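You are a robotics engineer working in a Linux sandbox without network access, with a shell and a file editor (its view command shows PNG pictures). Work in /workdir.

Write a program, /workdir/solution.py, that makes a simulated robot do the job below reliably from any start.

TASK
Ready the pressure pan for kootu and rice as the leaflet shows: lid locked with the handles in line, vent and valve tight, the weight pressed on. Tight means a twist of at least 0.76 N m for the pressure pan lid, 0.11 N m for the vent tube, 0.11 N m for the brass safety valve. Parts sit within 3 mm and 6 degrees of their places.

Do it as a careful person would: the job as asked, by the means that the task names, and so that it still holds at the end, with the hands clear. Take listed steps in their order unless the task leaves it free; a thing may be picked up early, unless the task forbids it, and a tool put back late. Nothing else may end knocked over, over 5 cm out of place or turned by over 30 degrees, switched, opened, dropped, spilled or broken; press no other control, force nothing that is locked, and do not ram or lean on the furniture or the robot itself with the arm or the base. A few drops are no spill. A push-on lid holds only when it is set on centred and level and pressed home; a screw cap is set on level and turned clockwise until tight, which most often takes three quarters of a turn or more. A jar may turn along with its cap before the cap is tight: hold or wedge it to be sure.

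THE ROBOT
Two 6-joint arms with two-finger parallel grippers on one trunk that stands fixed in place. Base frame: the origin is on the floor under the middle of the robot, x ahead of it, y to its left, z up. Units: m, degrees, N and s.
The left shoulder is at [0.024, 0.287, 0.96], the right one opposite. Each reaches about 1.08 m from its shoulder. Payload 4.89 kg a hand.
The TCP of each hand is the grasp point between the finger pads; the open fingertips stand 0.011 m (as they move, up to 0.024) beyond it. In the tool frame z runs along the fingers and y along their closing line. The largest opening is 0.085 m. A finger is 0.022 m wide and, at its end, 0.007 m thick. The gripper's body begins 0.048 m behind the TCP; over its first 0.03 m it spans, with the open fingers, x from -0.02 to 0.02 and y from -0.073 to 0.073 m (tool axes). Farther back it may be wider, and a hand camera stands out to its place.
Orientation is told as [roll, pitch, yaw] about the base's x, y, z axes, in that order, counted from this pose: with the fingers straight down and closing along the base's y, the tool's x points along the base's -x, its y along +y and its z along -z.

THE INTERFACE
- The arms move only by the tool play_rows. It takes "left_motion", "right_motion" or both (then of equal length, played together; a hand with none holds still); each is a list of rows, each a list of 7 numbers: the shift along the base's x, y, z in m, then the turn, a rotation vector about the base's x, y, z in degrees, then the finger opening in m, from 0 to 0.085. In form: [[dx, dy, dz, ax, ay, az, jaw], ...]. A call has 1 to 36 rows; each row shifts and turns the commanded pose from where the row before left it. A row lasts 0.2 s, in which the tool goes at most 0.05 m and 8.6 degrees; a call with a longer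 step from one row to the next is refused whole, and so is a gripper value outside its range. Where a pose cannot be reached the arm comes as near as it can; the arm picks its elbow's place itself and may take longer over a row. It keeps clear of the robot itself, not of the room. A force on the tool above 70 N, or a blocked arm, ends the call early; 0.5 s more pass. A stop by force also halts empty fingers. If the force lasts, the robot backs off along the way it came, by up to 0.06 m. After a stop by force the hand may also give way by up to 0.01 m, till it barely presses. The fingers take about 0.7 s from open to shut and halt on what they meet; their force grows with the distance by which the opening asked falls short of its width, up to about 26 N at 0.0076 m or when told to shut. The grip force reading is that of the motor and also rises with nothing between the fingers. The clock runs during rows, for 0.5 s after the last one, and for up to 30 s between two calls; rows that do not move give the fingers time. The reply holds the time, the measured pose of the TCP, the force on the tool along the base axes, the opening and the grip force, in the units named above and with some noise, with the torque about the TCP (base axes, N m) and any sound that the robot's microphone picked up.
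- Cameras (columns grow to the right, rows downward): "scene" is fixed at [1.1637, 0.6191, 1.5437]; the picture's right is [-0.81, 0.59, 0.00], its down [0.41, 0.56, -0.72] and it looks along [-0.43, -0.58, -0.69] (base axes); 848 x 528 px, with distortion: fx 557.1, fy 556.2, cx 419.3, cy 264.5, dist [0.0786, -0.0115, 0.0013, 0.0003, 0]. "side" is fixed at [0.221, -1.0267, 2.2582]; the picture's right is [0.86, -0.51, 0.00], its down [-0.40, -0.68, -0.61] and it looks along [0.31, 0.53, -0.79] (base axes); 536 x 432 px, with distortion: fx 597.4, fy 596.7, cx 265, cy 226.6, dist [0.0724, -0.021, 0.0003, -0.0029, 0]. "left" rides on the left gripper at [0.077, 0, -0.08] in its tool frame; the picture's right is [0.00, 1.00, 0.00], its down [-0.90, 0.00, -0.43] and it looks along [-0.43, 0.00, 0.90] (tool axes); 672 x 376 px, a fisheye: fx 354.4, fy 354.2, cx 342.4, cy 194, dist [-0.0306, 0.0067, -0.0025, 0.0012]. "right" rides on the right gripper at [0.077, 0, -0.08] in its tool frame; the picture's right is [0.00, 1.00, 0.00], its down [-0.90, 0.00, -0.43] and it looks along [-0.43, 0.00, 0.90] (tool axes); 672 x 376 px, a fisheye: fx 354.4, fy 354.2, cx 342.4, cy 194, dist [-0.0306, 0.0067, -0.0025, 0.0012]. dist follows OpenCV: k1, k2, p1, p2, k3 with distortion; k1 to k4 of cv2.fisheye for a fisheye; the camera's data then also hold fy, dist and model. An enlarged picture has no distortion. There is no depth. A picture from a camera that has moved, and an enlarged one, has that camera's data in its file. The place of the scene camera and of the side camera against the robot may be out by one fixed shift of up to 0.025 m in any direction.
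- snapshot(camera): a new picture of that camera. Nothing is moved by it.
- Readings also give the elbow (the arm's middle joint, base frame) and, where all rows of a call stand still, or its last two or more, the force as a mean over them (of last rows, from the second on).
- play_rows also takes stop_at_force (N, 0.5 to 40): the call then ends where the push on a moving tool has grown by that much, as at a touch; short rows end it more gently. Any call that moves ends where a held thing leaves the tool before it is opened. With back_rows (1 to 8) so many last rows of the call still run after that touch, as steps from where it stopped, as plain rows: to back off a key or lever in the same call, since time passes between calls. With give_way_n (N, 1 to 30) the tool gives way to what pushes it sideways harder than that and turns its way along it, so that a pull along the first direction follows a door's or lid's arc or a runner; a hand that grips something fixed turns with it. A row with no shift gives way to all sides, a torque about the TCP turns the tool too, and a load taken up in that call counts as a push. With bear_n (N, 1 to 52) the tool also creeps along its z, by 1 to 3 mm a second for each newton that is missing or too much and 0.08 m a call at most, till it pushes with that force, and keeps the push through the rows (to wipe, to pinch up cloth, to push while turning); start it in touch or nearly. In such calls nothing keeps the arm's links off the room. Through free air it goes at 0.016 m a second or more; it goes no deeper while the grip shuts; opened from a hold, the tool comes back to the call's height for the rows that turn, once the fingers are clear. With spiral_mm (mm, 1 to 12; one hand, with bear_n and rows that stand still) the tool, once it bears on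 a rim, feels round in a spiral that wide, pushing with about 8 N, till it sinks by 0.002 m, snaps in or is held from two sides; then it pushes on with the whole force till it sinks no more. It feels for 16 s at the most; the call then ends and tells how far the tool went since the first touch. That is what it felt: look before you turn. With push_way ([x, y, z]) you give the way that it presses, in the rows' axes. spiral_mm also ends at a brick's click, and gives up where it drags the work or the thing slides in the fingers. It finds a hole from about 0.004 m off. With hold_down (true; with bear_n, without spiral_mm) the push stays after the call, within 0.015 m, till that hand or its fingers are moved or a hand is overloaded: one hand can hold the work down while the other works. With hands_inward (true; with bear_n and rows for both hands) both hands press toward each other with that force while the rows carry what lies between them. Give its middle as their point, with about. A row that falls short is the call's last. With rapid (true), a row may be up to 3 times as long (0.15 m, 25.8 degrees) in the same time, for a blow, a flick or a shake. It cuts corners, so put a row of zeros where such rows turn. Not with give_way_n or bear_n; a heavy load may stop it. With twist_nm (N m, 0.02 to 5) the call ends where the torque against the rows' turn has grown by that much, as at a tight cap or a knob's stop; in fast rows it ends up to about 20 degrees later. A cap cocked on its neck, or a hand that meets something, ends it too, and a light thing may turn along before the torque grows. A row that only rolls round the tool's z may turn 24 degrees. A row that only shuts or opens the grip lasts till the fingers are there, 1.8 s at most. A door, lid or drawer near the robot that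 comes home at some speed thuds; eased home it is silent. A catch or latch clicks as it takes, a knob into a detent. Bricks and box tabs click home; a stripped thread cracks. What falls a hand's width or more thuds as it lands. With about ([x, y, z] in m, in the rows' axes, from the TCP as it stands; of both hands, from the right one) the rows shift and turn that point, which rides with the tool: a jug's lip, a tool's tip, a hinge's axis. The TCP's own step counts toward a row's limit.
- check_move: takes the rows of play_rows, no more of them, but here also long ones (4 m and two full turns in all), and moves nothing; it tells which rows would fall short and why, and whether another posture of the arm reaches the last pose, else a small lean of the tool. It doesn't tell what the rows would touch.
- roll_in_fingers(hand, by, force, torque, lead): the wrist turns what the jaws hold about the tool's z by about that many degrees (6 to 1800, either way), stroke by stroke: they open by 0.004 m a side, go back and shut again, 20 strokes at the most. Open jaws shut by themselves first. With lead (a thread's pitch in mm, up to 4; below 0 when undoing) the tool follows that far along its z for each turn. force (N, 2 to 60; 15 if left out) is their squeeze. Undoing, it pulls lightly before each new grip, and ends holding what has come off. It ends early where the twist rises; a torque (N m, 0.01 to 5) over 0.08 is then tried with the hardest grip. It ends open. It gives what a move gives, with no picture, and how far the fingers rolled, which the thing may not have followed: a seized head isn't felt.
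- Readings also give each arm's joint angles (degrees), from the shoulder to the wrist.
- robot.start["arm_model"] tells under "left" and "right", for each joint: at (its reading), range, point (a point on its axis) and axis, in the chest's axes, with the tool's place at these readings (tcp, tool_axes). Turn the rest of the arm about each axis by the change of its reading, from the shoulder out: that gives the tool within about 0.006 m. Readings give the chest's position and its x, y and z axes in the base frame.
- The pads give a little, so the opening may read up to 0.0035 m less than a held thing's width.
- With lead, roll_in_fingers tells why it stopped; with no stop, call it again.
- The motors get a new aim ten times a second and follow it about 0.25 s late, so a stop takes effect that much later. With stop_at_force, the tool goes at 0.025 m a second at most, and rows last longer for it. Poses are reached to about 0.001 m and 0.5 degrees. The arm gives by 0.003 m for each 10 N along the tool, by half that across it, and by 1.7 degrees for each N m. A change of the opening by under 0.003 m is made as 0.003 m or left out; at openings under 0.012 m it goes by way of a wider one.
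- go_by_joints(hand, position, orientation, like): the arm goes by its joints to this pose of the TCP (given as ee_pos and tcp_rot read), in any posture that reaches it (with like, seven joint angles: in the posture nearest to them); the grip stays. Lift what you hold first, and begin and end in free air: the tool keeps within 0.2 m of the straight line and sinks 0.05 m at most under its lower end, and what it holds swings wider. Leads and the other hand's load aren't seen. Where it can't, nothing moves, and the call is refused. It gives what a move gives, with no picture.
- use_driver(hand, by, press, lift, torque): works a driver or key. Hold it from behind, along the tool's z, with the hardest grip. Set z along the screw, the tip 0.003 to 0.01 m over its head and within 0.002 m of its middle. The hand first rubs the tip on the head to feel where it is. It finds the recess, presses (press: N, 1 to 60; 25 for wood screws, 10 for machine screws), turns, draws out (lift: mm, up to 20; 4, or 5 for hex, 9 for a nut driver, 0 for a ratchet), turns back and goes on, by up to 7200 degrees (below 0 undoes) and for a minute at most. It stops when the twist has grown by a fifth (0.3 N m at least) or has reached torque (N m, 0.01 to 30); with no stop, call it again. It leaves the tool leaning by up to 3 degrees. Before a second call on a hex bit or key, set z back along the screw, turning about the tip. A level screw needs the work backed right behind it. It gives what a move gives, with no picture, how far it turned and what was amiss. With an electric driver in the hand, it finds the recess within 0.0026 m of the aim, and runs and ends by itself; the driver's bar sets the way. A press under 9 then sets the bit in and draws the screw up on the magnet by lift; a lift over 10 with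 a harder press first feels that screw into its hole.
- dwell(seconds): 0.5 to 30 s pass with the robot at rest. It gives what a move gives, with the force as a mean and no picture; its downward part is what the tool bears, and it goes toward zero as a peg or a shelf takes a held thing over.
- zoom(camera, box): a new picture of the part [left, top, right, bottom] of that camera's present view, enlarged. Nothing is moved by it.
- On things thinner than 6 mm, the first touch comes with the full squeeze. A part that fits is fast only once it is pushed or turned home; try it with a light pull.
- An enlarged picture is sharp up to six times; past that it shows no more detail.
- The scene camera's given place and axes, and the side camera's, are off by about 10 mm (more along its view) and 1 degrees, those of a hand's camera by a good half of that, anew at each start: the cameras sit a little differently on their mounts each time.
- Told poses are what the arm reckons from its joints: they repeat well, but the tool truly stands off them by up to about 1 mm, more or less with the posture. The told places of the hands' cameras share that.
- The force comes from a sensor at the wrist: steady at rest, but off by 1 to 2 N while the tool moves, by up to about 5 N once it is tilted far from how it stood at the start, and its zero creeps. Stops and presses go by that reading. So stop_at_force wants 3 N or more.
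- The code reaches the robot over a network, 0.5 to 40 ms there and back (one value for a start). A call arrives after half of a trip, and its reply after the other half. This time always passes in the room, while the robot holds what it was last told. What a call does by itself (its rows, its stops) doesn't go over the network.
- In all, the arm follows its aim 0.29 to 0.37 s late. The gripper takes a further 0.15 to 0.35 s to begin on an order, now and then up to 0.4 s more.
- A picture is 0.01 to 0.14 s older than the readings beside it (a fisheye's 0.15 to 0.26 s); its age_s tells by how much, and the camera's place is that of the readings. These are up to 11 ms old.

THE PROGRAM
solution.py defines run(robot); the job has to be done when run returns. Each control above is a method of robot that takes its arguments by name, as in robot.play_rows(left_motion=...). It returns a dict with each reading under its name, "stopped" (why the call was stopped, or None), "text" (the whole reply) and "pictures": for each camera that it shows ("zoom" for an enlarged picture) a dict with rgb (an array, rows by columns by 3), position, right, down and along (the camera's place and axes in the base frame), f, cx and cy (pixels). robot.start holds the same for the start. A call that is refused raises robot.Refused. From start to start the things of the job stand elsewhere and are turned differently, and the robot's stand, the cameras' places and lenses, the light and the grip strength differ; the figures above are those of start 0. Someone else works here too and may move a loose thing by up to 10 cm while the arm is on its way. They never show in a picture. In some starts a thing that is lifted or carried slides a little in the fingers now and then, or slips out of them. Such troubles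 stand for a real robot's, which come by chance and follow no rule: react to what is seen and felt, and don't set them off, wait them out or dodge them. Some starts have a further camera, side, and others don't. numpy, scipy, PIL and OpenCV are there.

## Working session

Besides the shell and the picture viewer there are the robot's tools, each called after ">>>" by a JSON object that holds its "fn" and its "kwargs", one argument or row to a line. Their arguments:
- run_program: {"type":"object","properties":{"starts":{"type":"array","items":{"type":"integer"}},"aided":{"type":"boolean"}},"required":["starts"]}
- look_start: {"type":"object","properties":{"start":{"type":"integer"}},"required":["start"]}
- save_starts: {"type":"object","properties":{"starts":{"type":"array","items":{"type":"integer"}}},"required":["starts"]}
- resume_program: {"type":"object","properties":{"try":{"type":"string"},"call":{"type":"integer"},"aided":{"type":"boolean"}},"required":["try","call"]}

Start 0 reads:
clock: 0.0
left_ee_pos: [0.5399, 0.1502, 1.1097]
left_tcp_rot: [0.0, 0.0, 0.0]
left_force: [0.0, 0.0, 0.0]
left_wrist_torque: [0.0, 0.0, 0.0]
left_grip_width: 0.0851
left_finger_force: 0.1
left_joint angles: [15.2, 5.8, 0.0, 88.7, 94.6, 90.0, 15.3]
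left_elbow: [0.0999, 0.402, 1.383]
right_ee_pos: [0.5632, -0.263, 1.047]
right_tcp_rot: [0.2, 0.0, -0.1]
right_force: [0.0, 0.0, 0.0]
right_wrist_torque: [0.0, 0.0, 0.0]
right_grip_width: 0.0851
right_finger_force: 0.3
right_joint angles: [2.5, 3.9, 0.0, 100.1, 104.0, 89.8, 2.6]
right_elbow: [0.0891, -0.412, 1.384]
chest position: [0.0002, 0.0001, 0.9601]
chest axes: [[1.0, 0.0, 0.0], [0.0, 1.0, 0.0], [0.0, 0.0, 1.0]]
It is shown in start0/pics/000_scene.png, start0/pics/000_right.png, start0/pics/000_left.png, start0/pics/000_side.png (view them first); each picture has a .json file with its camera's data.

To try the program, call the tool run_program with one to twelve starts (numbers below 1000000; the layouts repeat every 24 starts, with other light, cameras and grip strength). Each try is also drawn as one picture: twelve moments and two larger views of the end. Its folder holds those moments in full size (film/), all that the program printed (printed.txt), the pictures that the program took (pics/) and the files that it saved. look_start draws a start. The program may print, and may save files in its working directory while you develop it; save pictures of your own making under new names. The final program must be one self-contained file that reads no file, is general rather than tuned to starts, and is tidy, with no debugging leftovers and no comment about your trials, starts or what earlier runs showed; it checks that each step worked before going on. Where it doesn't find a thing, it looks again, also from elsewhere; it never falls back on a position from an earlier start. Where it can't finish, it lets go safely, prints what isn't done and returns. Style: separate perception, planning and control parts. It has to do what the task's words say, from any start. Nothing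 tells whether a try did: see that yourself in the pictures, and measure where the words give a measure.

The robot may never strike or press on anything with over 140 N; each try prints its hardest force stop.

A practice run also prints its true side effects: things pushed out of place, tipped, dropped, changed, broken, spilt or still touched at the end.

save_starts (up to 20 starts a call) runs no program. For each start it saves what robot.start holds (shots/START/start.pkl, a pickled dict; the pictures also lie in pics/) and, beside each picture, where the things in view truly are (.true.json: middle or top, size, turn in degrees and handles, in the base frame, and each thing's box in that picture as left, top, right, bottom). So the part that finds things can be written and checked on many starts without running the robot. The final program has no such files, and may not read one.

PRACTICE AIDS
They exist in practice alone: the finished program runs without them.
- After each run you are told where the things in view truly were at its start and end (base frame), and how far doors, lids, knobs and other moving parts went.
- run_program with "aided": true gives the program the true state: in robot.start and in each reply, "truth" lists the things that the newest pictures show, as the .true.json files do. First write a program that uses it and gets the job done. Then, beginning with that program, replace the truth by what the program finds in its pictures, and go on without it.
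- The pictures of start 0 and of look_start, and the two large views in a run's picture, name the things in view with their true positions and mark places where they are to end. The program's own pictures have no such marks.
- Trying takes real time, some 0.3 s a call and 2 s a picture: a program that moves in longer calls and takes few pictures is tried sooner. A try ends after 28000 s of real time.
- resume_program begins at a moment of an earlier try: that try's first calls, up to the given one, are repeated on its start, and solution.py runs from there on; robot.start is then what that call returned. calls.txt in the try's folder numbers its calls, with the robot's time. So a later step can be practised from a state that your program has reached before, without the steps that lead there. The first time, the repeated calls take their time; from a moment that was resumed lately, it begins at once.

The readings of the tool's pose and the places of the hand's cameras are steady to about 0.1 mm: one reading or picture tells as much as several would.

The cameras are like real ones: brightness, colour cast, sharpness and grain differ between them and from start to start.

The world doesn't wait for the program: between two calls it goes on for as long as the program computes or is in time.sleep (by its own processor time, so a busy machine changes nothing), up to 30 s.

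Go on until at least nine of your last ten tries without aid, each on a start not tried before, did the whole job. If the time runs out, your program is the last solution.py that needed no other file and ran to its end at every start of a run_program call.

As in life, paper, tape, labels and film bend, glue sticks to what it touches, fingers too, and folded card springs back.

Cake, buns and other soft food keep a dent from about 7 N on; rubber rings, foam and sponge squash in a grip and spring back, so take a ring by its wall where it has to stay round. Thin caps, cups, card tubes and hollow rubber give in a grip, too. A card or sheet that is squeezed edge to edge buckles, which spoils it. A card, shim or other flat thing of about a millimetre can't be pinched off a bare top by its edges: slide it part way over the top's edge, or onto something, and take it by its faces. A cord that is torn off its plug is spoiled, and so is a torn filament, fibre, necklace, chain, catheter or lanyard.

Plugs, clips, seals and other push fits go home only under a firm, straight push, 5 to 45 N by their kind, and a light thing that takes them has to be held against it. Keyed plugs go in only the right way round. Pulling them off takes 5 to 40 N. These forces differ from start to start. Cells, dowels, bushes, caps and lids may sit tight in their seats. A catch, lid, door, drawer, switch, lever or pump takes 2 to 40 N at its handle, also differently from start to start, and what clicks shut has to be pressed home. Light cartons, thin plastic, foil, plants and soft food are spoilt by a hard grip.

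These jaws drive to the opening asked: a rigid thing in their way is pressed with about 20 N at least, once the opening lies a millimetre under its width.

```bash
cd /workdir; ls -laR . | head -50; for f in start0/pics/*.json; do echo $f; cat $f; echo; done; nproc; free -g; python3 -c "import cv2, scipy, numpy; print(cv2.__version__, scipy.__version__, numpy.__version__)"; pip list 2>/dev/null
```

```text
.:
total 16
drwxr-xr-x  4 agent agent 4096 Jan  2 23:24 .
drwxr-xr-x 22 root  root  4096 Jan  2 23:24 ..
drwxr-xr-x  2 agent agent 4096 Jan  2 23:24 pics
drwxr-xr-x  3 agent agent 4096 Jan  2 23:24 start0

./pics:
total 8
drwxr-xr-x 2 agent agent 4096 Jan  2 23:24 .
drwxr-xr-x 4 agent agent 4096 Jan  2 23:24 ..

./start0:
total 12
drwxr-xr-x 3 agent agent 4096 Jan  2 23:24 .
drwxr-xr-x 4 agent agent 4096 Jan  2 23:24 ..
drwxr-xr-x 2 agent agent 4096 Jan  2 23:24 pics

./start0/pics:
total 1768
drwxr-xr-x 2 agent agent   4096 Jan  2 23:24 .
drwxr-xr-x 3 agent agent   4096 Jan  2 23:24 ..
-rw-r--r-- 1 agent agent    270 Jan  1  1970 000_left.json
-rw-r--r-- 1 agent agent 381218 Jan  1  1970 000_left.png
-rw-r--r-- 1 agent agent    272 Jan  1  1970 000_right.json
-rw-r--r-- 1 agent agent 383345 Jan  1  1970 000_right.png
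-rw-r--r-- 1 agent agent    275 Jan  1  1970 000_scene.json
-rw-r--r-- 1 agent agent 610259 Jan  1  1970 000_scene.png
-rw-r--r-- 1 agent agent    274 Jan  1  1970 000_side.json
-rw-r--r-- 1 agent agent 401667 Jan  1  1970 000_side.png
start0/pics/000_left.json
{"position": [0.462, 0.1516, 1.1891], "right": [0.0006, 1.0, 0.0002], "down": [0.9024, -0.0006, 0.431], "along": [0.431, -0.0001, -0.9024], "f": 354.4, "cx": 342.4, "cy": 194.0, "fy": 354.2, "dist": [-0.0306, 0.0067, -0.0025, 0.0012], "model": "fisheye", "age_s": 0.184}
start0/pics/000_right.json
{"position": [0.4877, -0.2643, 1.1267], "right": [0.0019, 1.0, 0.0038], "down": [0.9023, -0.0034, 0.4311], "along": [0.4311, 0.0026, -0.9023], "f": 354.4, "cx": 342.4, "cy": 194.0, "fy": 354.2, "dist": [-0.0306, 0.0067, -0.0025, 0.0012], "model": "fisheye", "age_s": 0.22}
start0/pics/000_scene.json
{"position": [1.1637, 0.6191, 1.5437], "right": [-0.8088, 0.5881, 0.0], "down": [0.4063, 0.5588, -0.723], "along": [-0.4252, -0.5848, -0.6908], "f": 557.1, "cx": 419.3, "cy": 264.5, "fy": 556.2, "dist": [0.0786, -0.0115, 0.0013, 0.0003, 0], "model": "radial", "age_s": 0.028}
start0/pics/000_side.json
{"position": [0.221, -1.0267, 2.2582], "right": [0.8626, -0.506, 0.0], "down": [-0.401, -0.6837, -0.6097], "along": [0.3085, 0.5259, -0.7926], "f": 597.4, "cx": 265.0, "cy": 226.6, "fy": 596.7, "dist": [0.0724, -0.021, 0.0003, -0.0029, 0], "model": "radial", "age_s": 0.036}
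2
               total        used        free      shared  buff/cache   available
Mem:               3           0           3           0           0           3
Swap:              0           0           0
4.12.0 1.16.1 2.3.5
```

View /workdir/start0/pics/000_scene.png

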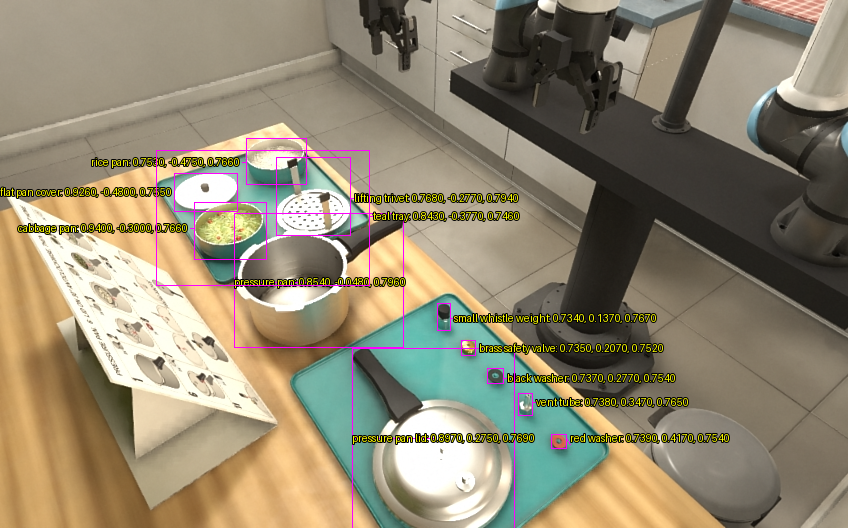

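View /workdir/start0/pics/000_right.png

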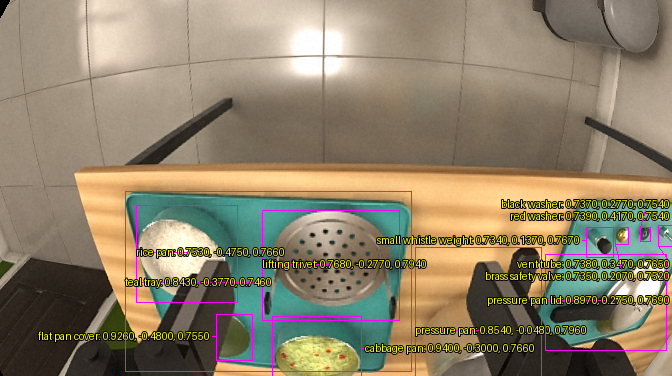

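View /workdir/start0/pics/000_left.png

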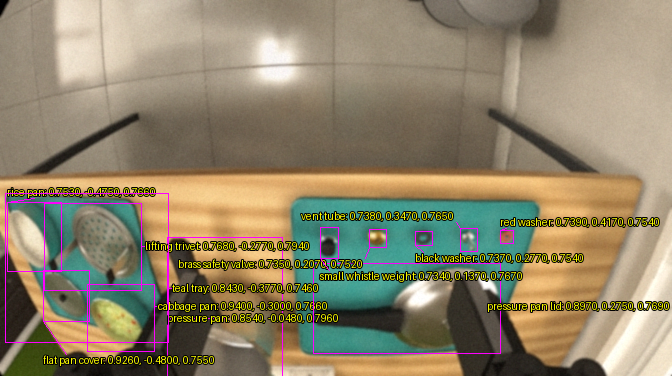

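View /workdir/start0/pics/000_side.png

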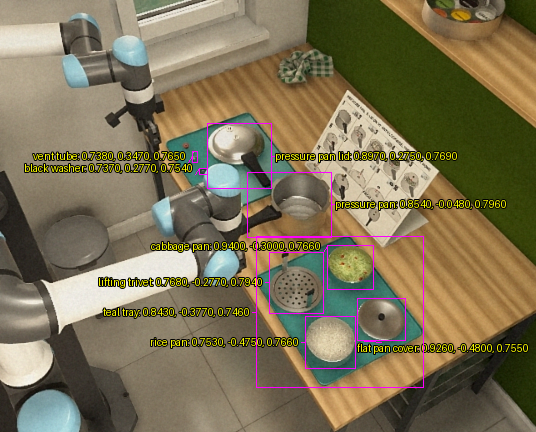

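>>> {"fn": "save_starts", "kwargs": {
  "starts": [0,1,2,3,4,5,6,7,8,9,10,11,12,13,14,15,16,17,18,19]
}}

```text
shots/0: start.pkl, pics/000_scene.true.json, pics/000_right.true.json, pics/000_left.true.json, pics/000_side.true.json
shots/1: start.pkl, pics/000_scene.true.json, pics/000_right.true.json, pics/000_left.true.json, pics/000_side.true.json
shots/2: start.pkl, pics/000_scene.true.json, pics/000_right.true.json, pics/000_left.true.json, pics/000_side.true.json
shots/3: start.pkl, pics/000_scene.true.json, pics/000_right.true.json, pics/000_left.true.json, pics/000_side.true.json
shots/4: start.pkl, pics/000_scene.true.json, pics/000_right.true.json, pics/000_left.true.json, pics/000_side.true.json
shots/5: start.pkl, pics/000_scene.true.json, pics/000_right.true.json, pics/000_left.true.json, pics/000_side.true.json
shots/6: start.pkl, pics/000_scene.true.json, pics/000_right.true.json, pics/000_left.true.json, pics/000_side.true.json
shots/7: start.pkl, pics/000_scene.true.json, pics/000_right.true.json, pics/000_left.true.json, pics/000_side.true.json
shots/8: start.pkl, pics/000_scene.true.json, pics/000_right.true.json, pics/000_left.true.json, pics/000_side.true.json
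shots/9: start.pkl, pics/000_scene.true.json, pics/000_right.true.json, pics/000_left.true.json, pics/000_side.true.json
shots/10: start.pkl, pics/000_scene.true.json, pics/000_right.true.json, pics/000_left.true.json, pics/000_side.true.json
shots/11: start.pkl, pics/000_scene.true.json, pics/000_right.true.json, pics/000_left.true.json, pics/000_side.true.json
shots/12: start.pkl, pics/000_scene.true.json, pics/000_right.true.json, pics/000_left.true.json, pics/000_side.true.json
shots/13: start.pkl, pics/000_scene.true.json, pics/000_right.true.json, pics/000_left.true.json, pics/000_side.true.json
shots/14: start.pkl, pics/000_scene.true.json, pics/000_right.true.json, pics/000_left.true.json, pics/000_side.true.json
shots/15: start.pkl, pics/000_scene.true.json, pics/000_right.true.json, pics/000_left.true.json, pics/000_side.true.json
shots/16: start.pkl, pics/000_scene.true.json, pics/000_right.true.json, pics/000_left.true.json, pics/000_side.true.json
shots/17: start.pkl, pics/000_scene.true.json, pics/000_right.true.json, pics/000_left.true.json, pics/000_side.true.json
shots/18: start.pkl, pics/000_scene.true.json, pics/000_right.true.json, pics/000_left.true.json, pics/000_side.true.json
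shots/19: start.pkl, pics/000_scene.true.json, pics/000_right.true.json, pics/000_left.true.json, pics/000_side.true.json
```

>>> {"fn": "save_starts", "kwargs": {
  "starts": [20,21,22,23,24,25,26,27,28,29,30,31,32,33,34,35,36,37,38,39]
}}

```text
shots/20: start.pkl, pics/000_scene.true.json, pics/000_right.true.json, pics/000_left.true.json, pics/000_side.true.json
shots/21: start.pkl, pics/000_scene.true.json, pics/000_right.true.json, pics/000_left.true.json, pics/000_side.true.json
shots/22: start.pkl, pics/000_scene.true.json, pics/000_right.true.json, pics/000_left.true.json, pics/000_side.true.json
shots/23: start.pkl, pics/000_scene.true.json, pics/000_right.true.json, pics/000_left.true.json, pics/000_side.true.json
shots/24: start.pkl, pics/000_scene.true.json, pics/000_right.true.json, pics/000_left.true.json, pics/000_side.true.json
shots/25: start.pkl, pics/000_scene.true.json, pics/000_right.true.json, pics/000_left.true.json, pics/000_side.true.json
shots/26: start.pkl, pics/000_scene.true.json, pics/000_right.true.json, pics/000_left.true.json, pics/000_side.true.json
shots/27: start.pkl, pics/000_scene.true.json, pics/000_right.true.json, pics/000_left.true.json, pics/000_side.true.json
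shots/28: start.pkl, pics/000_scene.true.json, pics/000_right.true.json, pics/000_left.true.json, pics/000_side.true.json
shots/29: start.pkl, pics/000_scene.true.json, pics/000_right.true.json, pics/000_left.true.json, pics/000_side.true.json
shots/30: start.pkl, pics/000_scene.true.json, pics/000_right.true.json, pics/000_left.true.json, pics/000_side.true.json
shots/31: start.pkl, pics/000_scene.true.json, pics/000_right.true.json, pics/000_left.true.json, pics/000_side.true.json
shots/32: start.pkl, pics/000_scene.true.json, pics/000_right.true.json, pics/000_left.true.json, pics/000_side.true.json
shots/33: start.pkl, pics/000_scene.true.json, pics/000_right.true.json, pics/000_left.true.json, pics/000_side.true.json
shots/34: start.pkl, pics/000_scene.true.json, pics/000_right.true.json, pics/000_left.true.json, pics/000_side.true.json
shots/35: start.pkl, pics/000_scene.true.json, pics/000_right.true.json, pics/000_left.true.json, pics/000_side.true.json
shots/36: start.pkl, pics/000_scene.true.json, pics/000_right.true.json, pics/000_left.true.json, pics/000_side.true.json
shots/37: start.pkl, pics/000_scene.true.json, pics/000_right.true.json, pics/000_left.true.json, pics/000_side.true.json
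shots/38: start.pkl, pics/000_scene.true.json, pics/000_right.true.json, pics/000_left.true.json, pics/000_side.true.json
shots/39: start.pkl, pics/000_scene.true.json, pics/000_right.true.json, pics/000_left.true.json, pics/000_side.true.json
```

```bash
cd /workdir; ls shots/0/pics; cat shots/0/pics/000_scene.true.json; echo; python3 -c "
import pickle
d=pickle.load(open('shots/0/start.pkl','rb'))
for k,v in d.items():
    if k!='pictures': print(k, v)
    else:
        for c,p in v.items(): print(c,{a:b for a,b in p.items() if a!='rgb'})
"; python3 -c "import matplotlib" ; python3 -c "import torch"; python3 -c "import sklearn"; python3 -c "import mujoco"; python3 --version; which gcc
```

```text
000_left.json
000_left.png
000_left.true.json
000_right.json
000_right.png
000_right.true.json
000_scene.json
000_scene.png
000_scene.true.json
000_side.json
000_side.png
000_side.true.json
{"time_s": 0.0, "things": [{"name": "pressure pan", "centre": [0.854, -0.048, 0.796], "size": [0.327, 0.189, 0.112], "yaw": -177.0, "tilt": 0, "foot_top_z": [0.74, 0.852], "box": [234, 213, 403, 347]}, {"name": "lifting trivet", "centre": [0.768, -0.277, 0.794], "size": [0.158, 0.158, 0.1], "yaw": -92.0, "tilt": 0, "foot_top_z": [0.744, 0.844], "box": [276, 157, 350, 235]}, {"name": "rice pan", "centre": [0.753, -0.475, 0.766], "size": [0.132, 0.132, 0.044], "yaw": -92.0, "tilt": 0, "foot_top_z": [0.744, 0.788], "box": [246, 138, 306, 184]}, {"name": "cabbage pan", "centre": [0.94, -0.3, 0.766], "size": [0.132, 0.132, 0.044], "yaw": -92.0, "tilt": 0, "foot_top_z": [0.744, 0.788], "box": [194, 202, 266, 259]}, {"name": "flat pan cover", "centre": [0.926, -0.48, 0.755], "size": [0.134, 0.134, 0.023], "yaw": -92.0, "tilt": 0, "foot_top_z": [0.744, 0.767], "box": [174, 173, 237, 211]}, {"name":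 "red washer", "centre": [0.739, 0.417, 0.754], "size": [0.022, 0.022, 0.002], "yaw": -91.0, "tilt": 0, "foot_top_z": [0.753, 0.755], "box": [551, 434, 566, 448]}, {"name": "black washer", "centre": [0.737, 0.277, 0.754], "size": [0.026, 0.026, 0.002], "yaw": -91.0, "tilt": 0, "foot_top_z": [0.753, 0.755], "box": [487, 368, 503, 383]}, {"name": "pressure pan lid", "centre": [0.897, 0.275, 0.769], "size": [0.331, 0.202, 0.05], "yaw": -91.0, "tilt": 0, "foot_top_z": [0.744, 0.794], "box": [352, 348, 514, 531]}, {"name": "vent tube", "centre": [0.738, 0.347, 0.765], "size": [0.019, 0.02, 0.042], "yaw": -91.0, "tilt": 0, "foot_top_z": [0.744, 0.786], "box": [518, 393, 532, 415]}, {"name": "brass safety valve", "centre": [0.735, 0.207, 0.752], "size": [0.025, 0.025, 0.016], "yaw": -91.0, "tilt": 0, "foot_top_z": [0.744, 0.76], "box": [461, 340, 475, 355]}, {"name": "small whistle weight", "centre": [0.734, 0.137, 0.767], "size": [0.023, 0.023, 0.046], "yaw": -91.0, "tilt": 0, "foot_top_z": [0.744, 0.79], "box": [437, 303, 450, 330]}, {"name": "teal tray", "centre": [0.843, -0.377, 0.746], "size": [0.39, 0.34, 0.012], "yaw": -92.0, "tilt": 0, "foot_top_z": [0.74, 0.752], "box": [156, 150, 369, 285]}]}
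stopped None
text clock: 0.0
left_ee_pos: [0.5399, 0.1502, 1.1097]
left_tcp_rot: [0.0, 0.0, 0.0]
left_force: [0.0, 0.0, 0.0]
left_wrist_torque: [0.0, 0.0, 0.0]
left_grip_width: 0.0851
left_finger_force: 0.1
left_joint angles: [15.2, 5.8, 0.0, 88.7, 94.6, 90.0, 15.3]
left_elbow: [0.0999, 0.402, 1.383]
right_ee_pos: [0.5632, -0.263, 1.047]
right_tcp_rot: [0.2, 0.0, -0.1]
right_force: [0.0, 0.0, 0.0]
right_wrist_torque: [0.0, 0.0, 0.0]
right_grip_width: 0.0851
right_finger_force: 0.3
right_joint angles: [2.5, 3.9, 0.0, 100.1, 104.0, 89.8, 2.6]
right_elbow: [0.0891, -0.412, 1.384]
chest position: [0.0002, 0.0001, 0.9601]
chest axes: [[1.0, 0.0, 0.0], [0.0, 1.0, 0.0], [0.0, 0.0, 1.0]]
clock 0.0
left_ee_pos [0.5399, 0.1502, 1.1097]
left_tcp_rot [0.0, 0.0, 0.0]
left_force [0.0, 0.0, 0.0]
left_wrist_torque [0.0, 0.0, 0.0]
left_grip_width 0.0851
left_finger_force 0.1
left_joint angles [15.2, 5.8, 0.0, 88.7, 94.6, 90.0, 15.3]
left_elbow [0.0999, 0.402, 1.383]
right_ee_pos [0.5632, -0.263, 1.047]
right_tcp_rot [0.2, 0.0, -0.1]
right_force [0.0, 0.0, 0.0]
right_wrist_torque [0.0, 0.0, 0.0]
right_grip_width 0.0851
right_finger_force 0.3
right_joint angles [2.5, 3.9, 0.0, 100.1, 104.0, 89.8, 2.6]
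right_elbow [0.0891, -0.412, 1.384]
chest position [0.0002, 0.0001, 0.9601]
chest axes [[1.0, 0.0, 0.0], [0.0, 1.0, 0.0], [0.0, 0.0, 1.0]]
scene {'position': array([1.1637, 0.6191, 1.5437]), 'right': array([-0.8088,  0.5881,  0.    ]), 'down': array([ 0.4063,  0.5588, -0.723 ]), 'along': array([-0.4252, -0.5848, -0.6908]), 'f': 557.1, 'cx': 419.3, 'cy': 264.5, 'fy': 556.2, 'dist': array([ 0.0786, -0.0115,  0.0013,  0.0003,  0.    ]), 'model': 'radial', 'age_s': 0.028}
right {'position': array([ 0.4877, -0.2643,  1.1267]), 'right': array([0.0019, 1.    , 0.0038]), 'down': array([ 0.9023, -0.0034,  0.4311]), 'along': array([ 0.4311,  0.0026, -0.9023]), 'f': 354.4, 'cx': 342.4, 'cy': 194.0, 'fy': 354.2, 'dist': array([-0.0306,  0.0067, -0.0025,  0.0012]), 'model': 'fisheye', 'age_s': 0.22}
left {'position': array([0.462 , 0.1516, 1.1891]), 'right': array([6.e-04, 1.e+00, 2.e-04]), 'down': array([ 9.024e-01, -6.000e-04,  4.310e-01]), 'along': array([ 4.310e-01, -1.000e-04, -9.024e-01]), 'f': 354.4, 'cx': 342.4, 'cy': 194.0, 'fy': 354.2, 'dist': array([-0.0306,  0.0067, -0.0025,  0.0012]), 'model': 'fisheye', 'age_s': 0.184}
side {'position': array([ 0.221 , -1.0267,  2.2582]), 'right': array([ 0.8626, -0.506 ,  0.    ]), 'down': array([-0.401 , -0.6837, -0.6097]), 'along': array([ 0.3085,  0.5259, -0.7926]), 'f': 597.4, 'cx': 265.0, 'cy': 226.6, 'fy': 596.7, 'dist': array([ 0.0724, -0.021 ,  0.0003, -0.0029,  0.    ]), 'model': 'radial', 'age_s': 0.036}
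arm_model {'left': {'at': [15.25, 5.82, 0.0, 88.75, 94.57, 89.98, 15.27], 'range': [[-170.0, 170.0], [-95.0, 112.0], [0.0, 0.0], [2.0, 164.0], [-66.0, 273.0], [-170.0, 170.0], [-175.0, 175.0]], 'point': [[0.06, 0.42, 0.0], [0.0237, 0.2869, 0.0], [0.0237, 0.2869, 0.0], [0.0997, 0.4019, 0.4228], [0.4767, 0.2991, 0.3916], [0.4433, 0.1766, 0.3916], [0.5398, 0.1503, 0.2916]], 'axis': [[0.0, 0.0, -1.0], [0.263, 0.9648, 0.0], [0.0, 0.0, 0.0], [0.263, 0.9648, 0.0], [-0.263, -0.9648, 0.0], [0.9648, -0.263, 0.0001], [0.0, 0.0004, 1.0]], 'slides': [False, False, False, False, False, False, False], 'tcp': [0.5398, 0.1502, 0.1496], 'tool_axes': [[-1.0, -0.0004, 0.0], [-0.0004, 1.0, -0.0004], [0.0, -0.0004, -1.0]]}, 'right': {'at': [2.52, 3.94, 0.0, 100.06, 104.0, 89.8, 2.59], 'range': [[-170.0, 170.0], [-95.0, 112.0], [0.0, 0.0], [2.0, 164.0], [-66.0, 273.0], [-170.0, 170.0], [-175.0, 175.0]], 'point': [[0.06, -0.42, 0.0], [0.0539, -0.2821, 0.0], [0.0539, -0.2821, 0.0], [0.0888, -0.4117, 0.424], [0.4688, -0.395, 0.3292], [0.4633, -0.2681, 0.3292], [0.5632, -0.2634, 0.2292]], 'axis': [[0.0, 0.0, 1.0], [-0.0439, 0.999, 0.0], [0.0, 0.0, 0.0], [-0.0439, 0.999, 0.0], [0.0439, -0.999, 0.0], [-0.999, -0.0439, -0.0001], [-0.0001, 0.0035, -1.0]], 'slides': [False, False, False, False, False, False, False], 'tcp': [0.5632, -0.2629, 0.0872], 'tool_axes': [[-1.0, 0.0012, 0.0001], [0.0012, 1.0, 0.0035], [-0.0001, 0.0035, -1.0]]}}
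Python 3.13.15Traceback (most recent call last):
  File "<string>", line 1, in <module>
    import matplotlib
ModuleNotFoundError: No module named 'matplotlib'
Traceback (most recent call last):
  File "<string>", line 1, in <module>
    import torch
ModuleNotFoundError: No module named 'torch'
Traceback (most recent call last):
  File "<string>", line 1, in <module>
    import sklearn
ModuleNotFoundError: No module named 'sklearn'
which: no gcc in (/usr/local/sbin:/usr/local/bin:/usr/sbin:/usr/bin:/sbin:/bin)
```

```bash
cd /workdir; mkdir -p tmp; cat > mont.py <<'E'
import sys, cv2, numpy as np
def mont(files, cols, w, out, labels=None):
    ims=[]
    for i,f in enumerate(files):
        im=cv2.imread(f) if isinstance(f,str) else f
        im=cv2.resize(im,(w,int(im.shape[0]*w/im.shape[1])),interpolation=cv2.INTER_AREA if im.shape[1]>w else cv2.INTER_CUBIC)
        if labels: cv2.putText(im,str(labels[i]),(4,16),0,0.55,(0,0,255),2)
        ims.append(im)
    h=max(i.shape[0] for i in ims)
    rows=(len(ims)+cols-1)//cols
    M=np.zeros((rows*h,cols*w,3),np.uint8)
    for i,im in enumerate(ims):
        M[(i//cols)*h:(i//cols)*h+im.shape[0],(i%cols)*w:(i%cols+1)*w]=im
    cv2.imwrite(out,M)
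if __name__=='__main__':
    mont(sys.argv[4:],int(sys.argv[2]),int(sys.argv[3]),sys.argv[1],[f.split('/')[-1] for f in sys.argv[4:]])
E
python3 -c "
from mont import *
mont([f'shots/{i}/pics/000_scene.png' for i in range(12)],3,600,'tmp/m1.png',list(range(12)))
mont([f'shots/{i}/pics/000_scene.png' for i in range(12,24)],3,600,'tmp/m2.png',list(range(12,24)))
"
```

```text
(no output)
```

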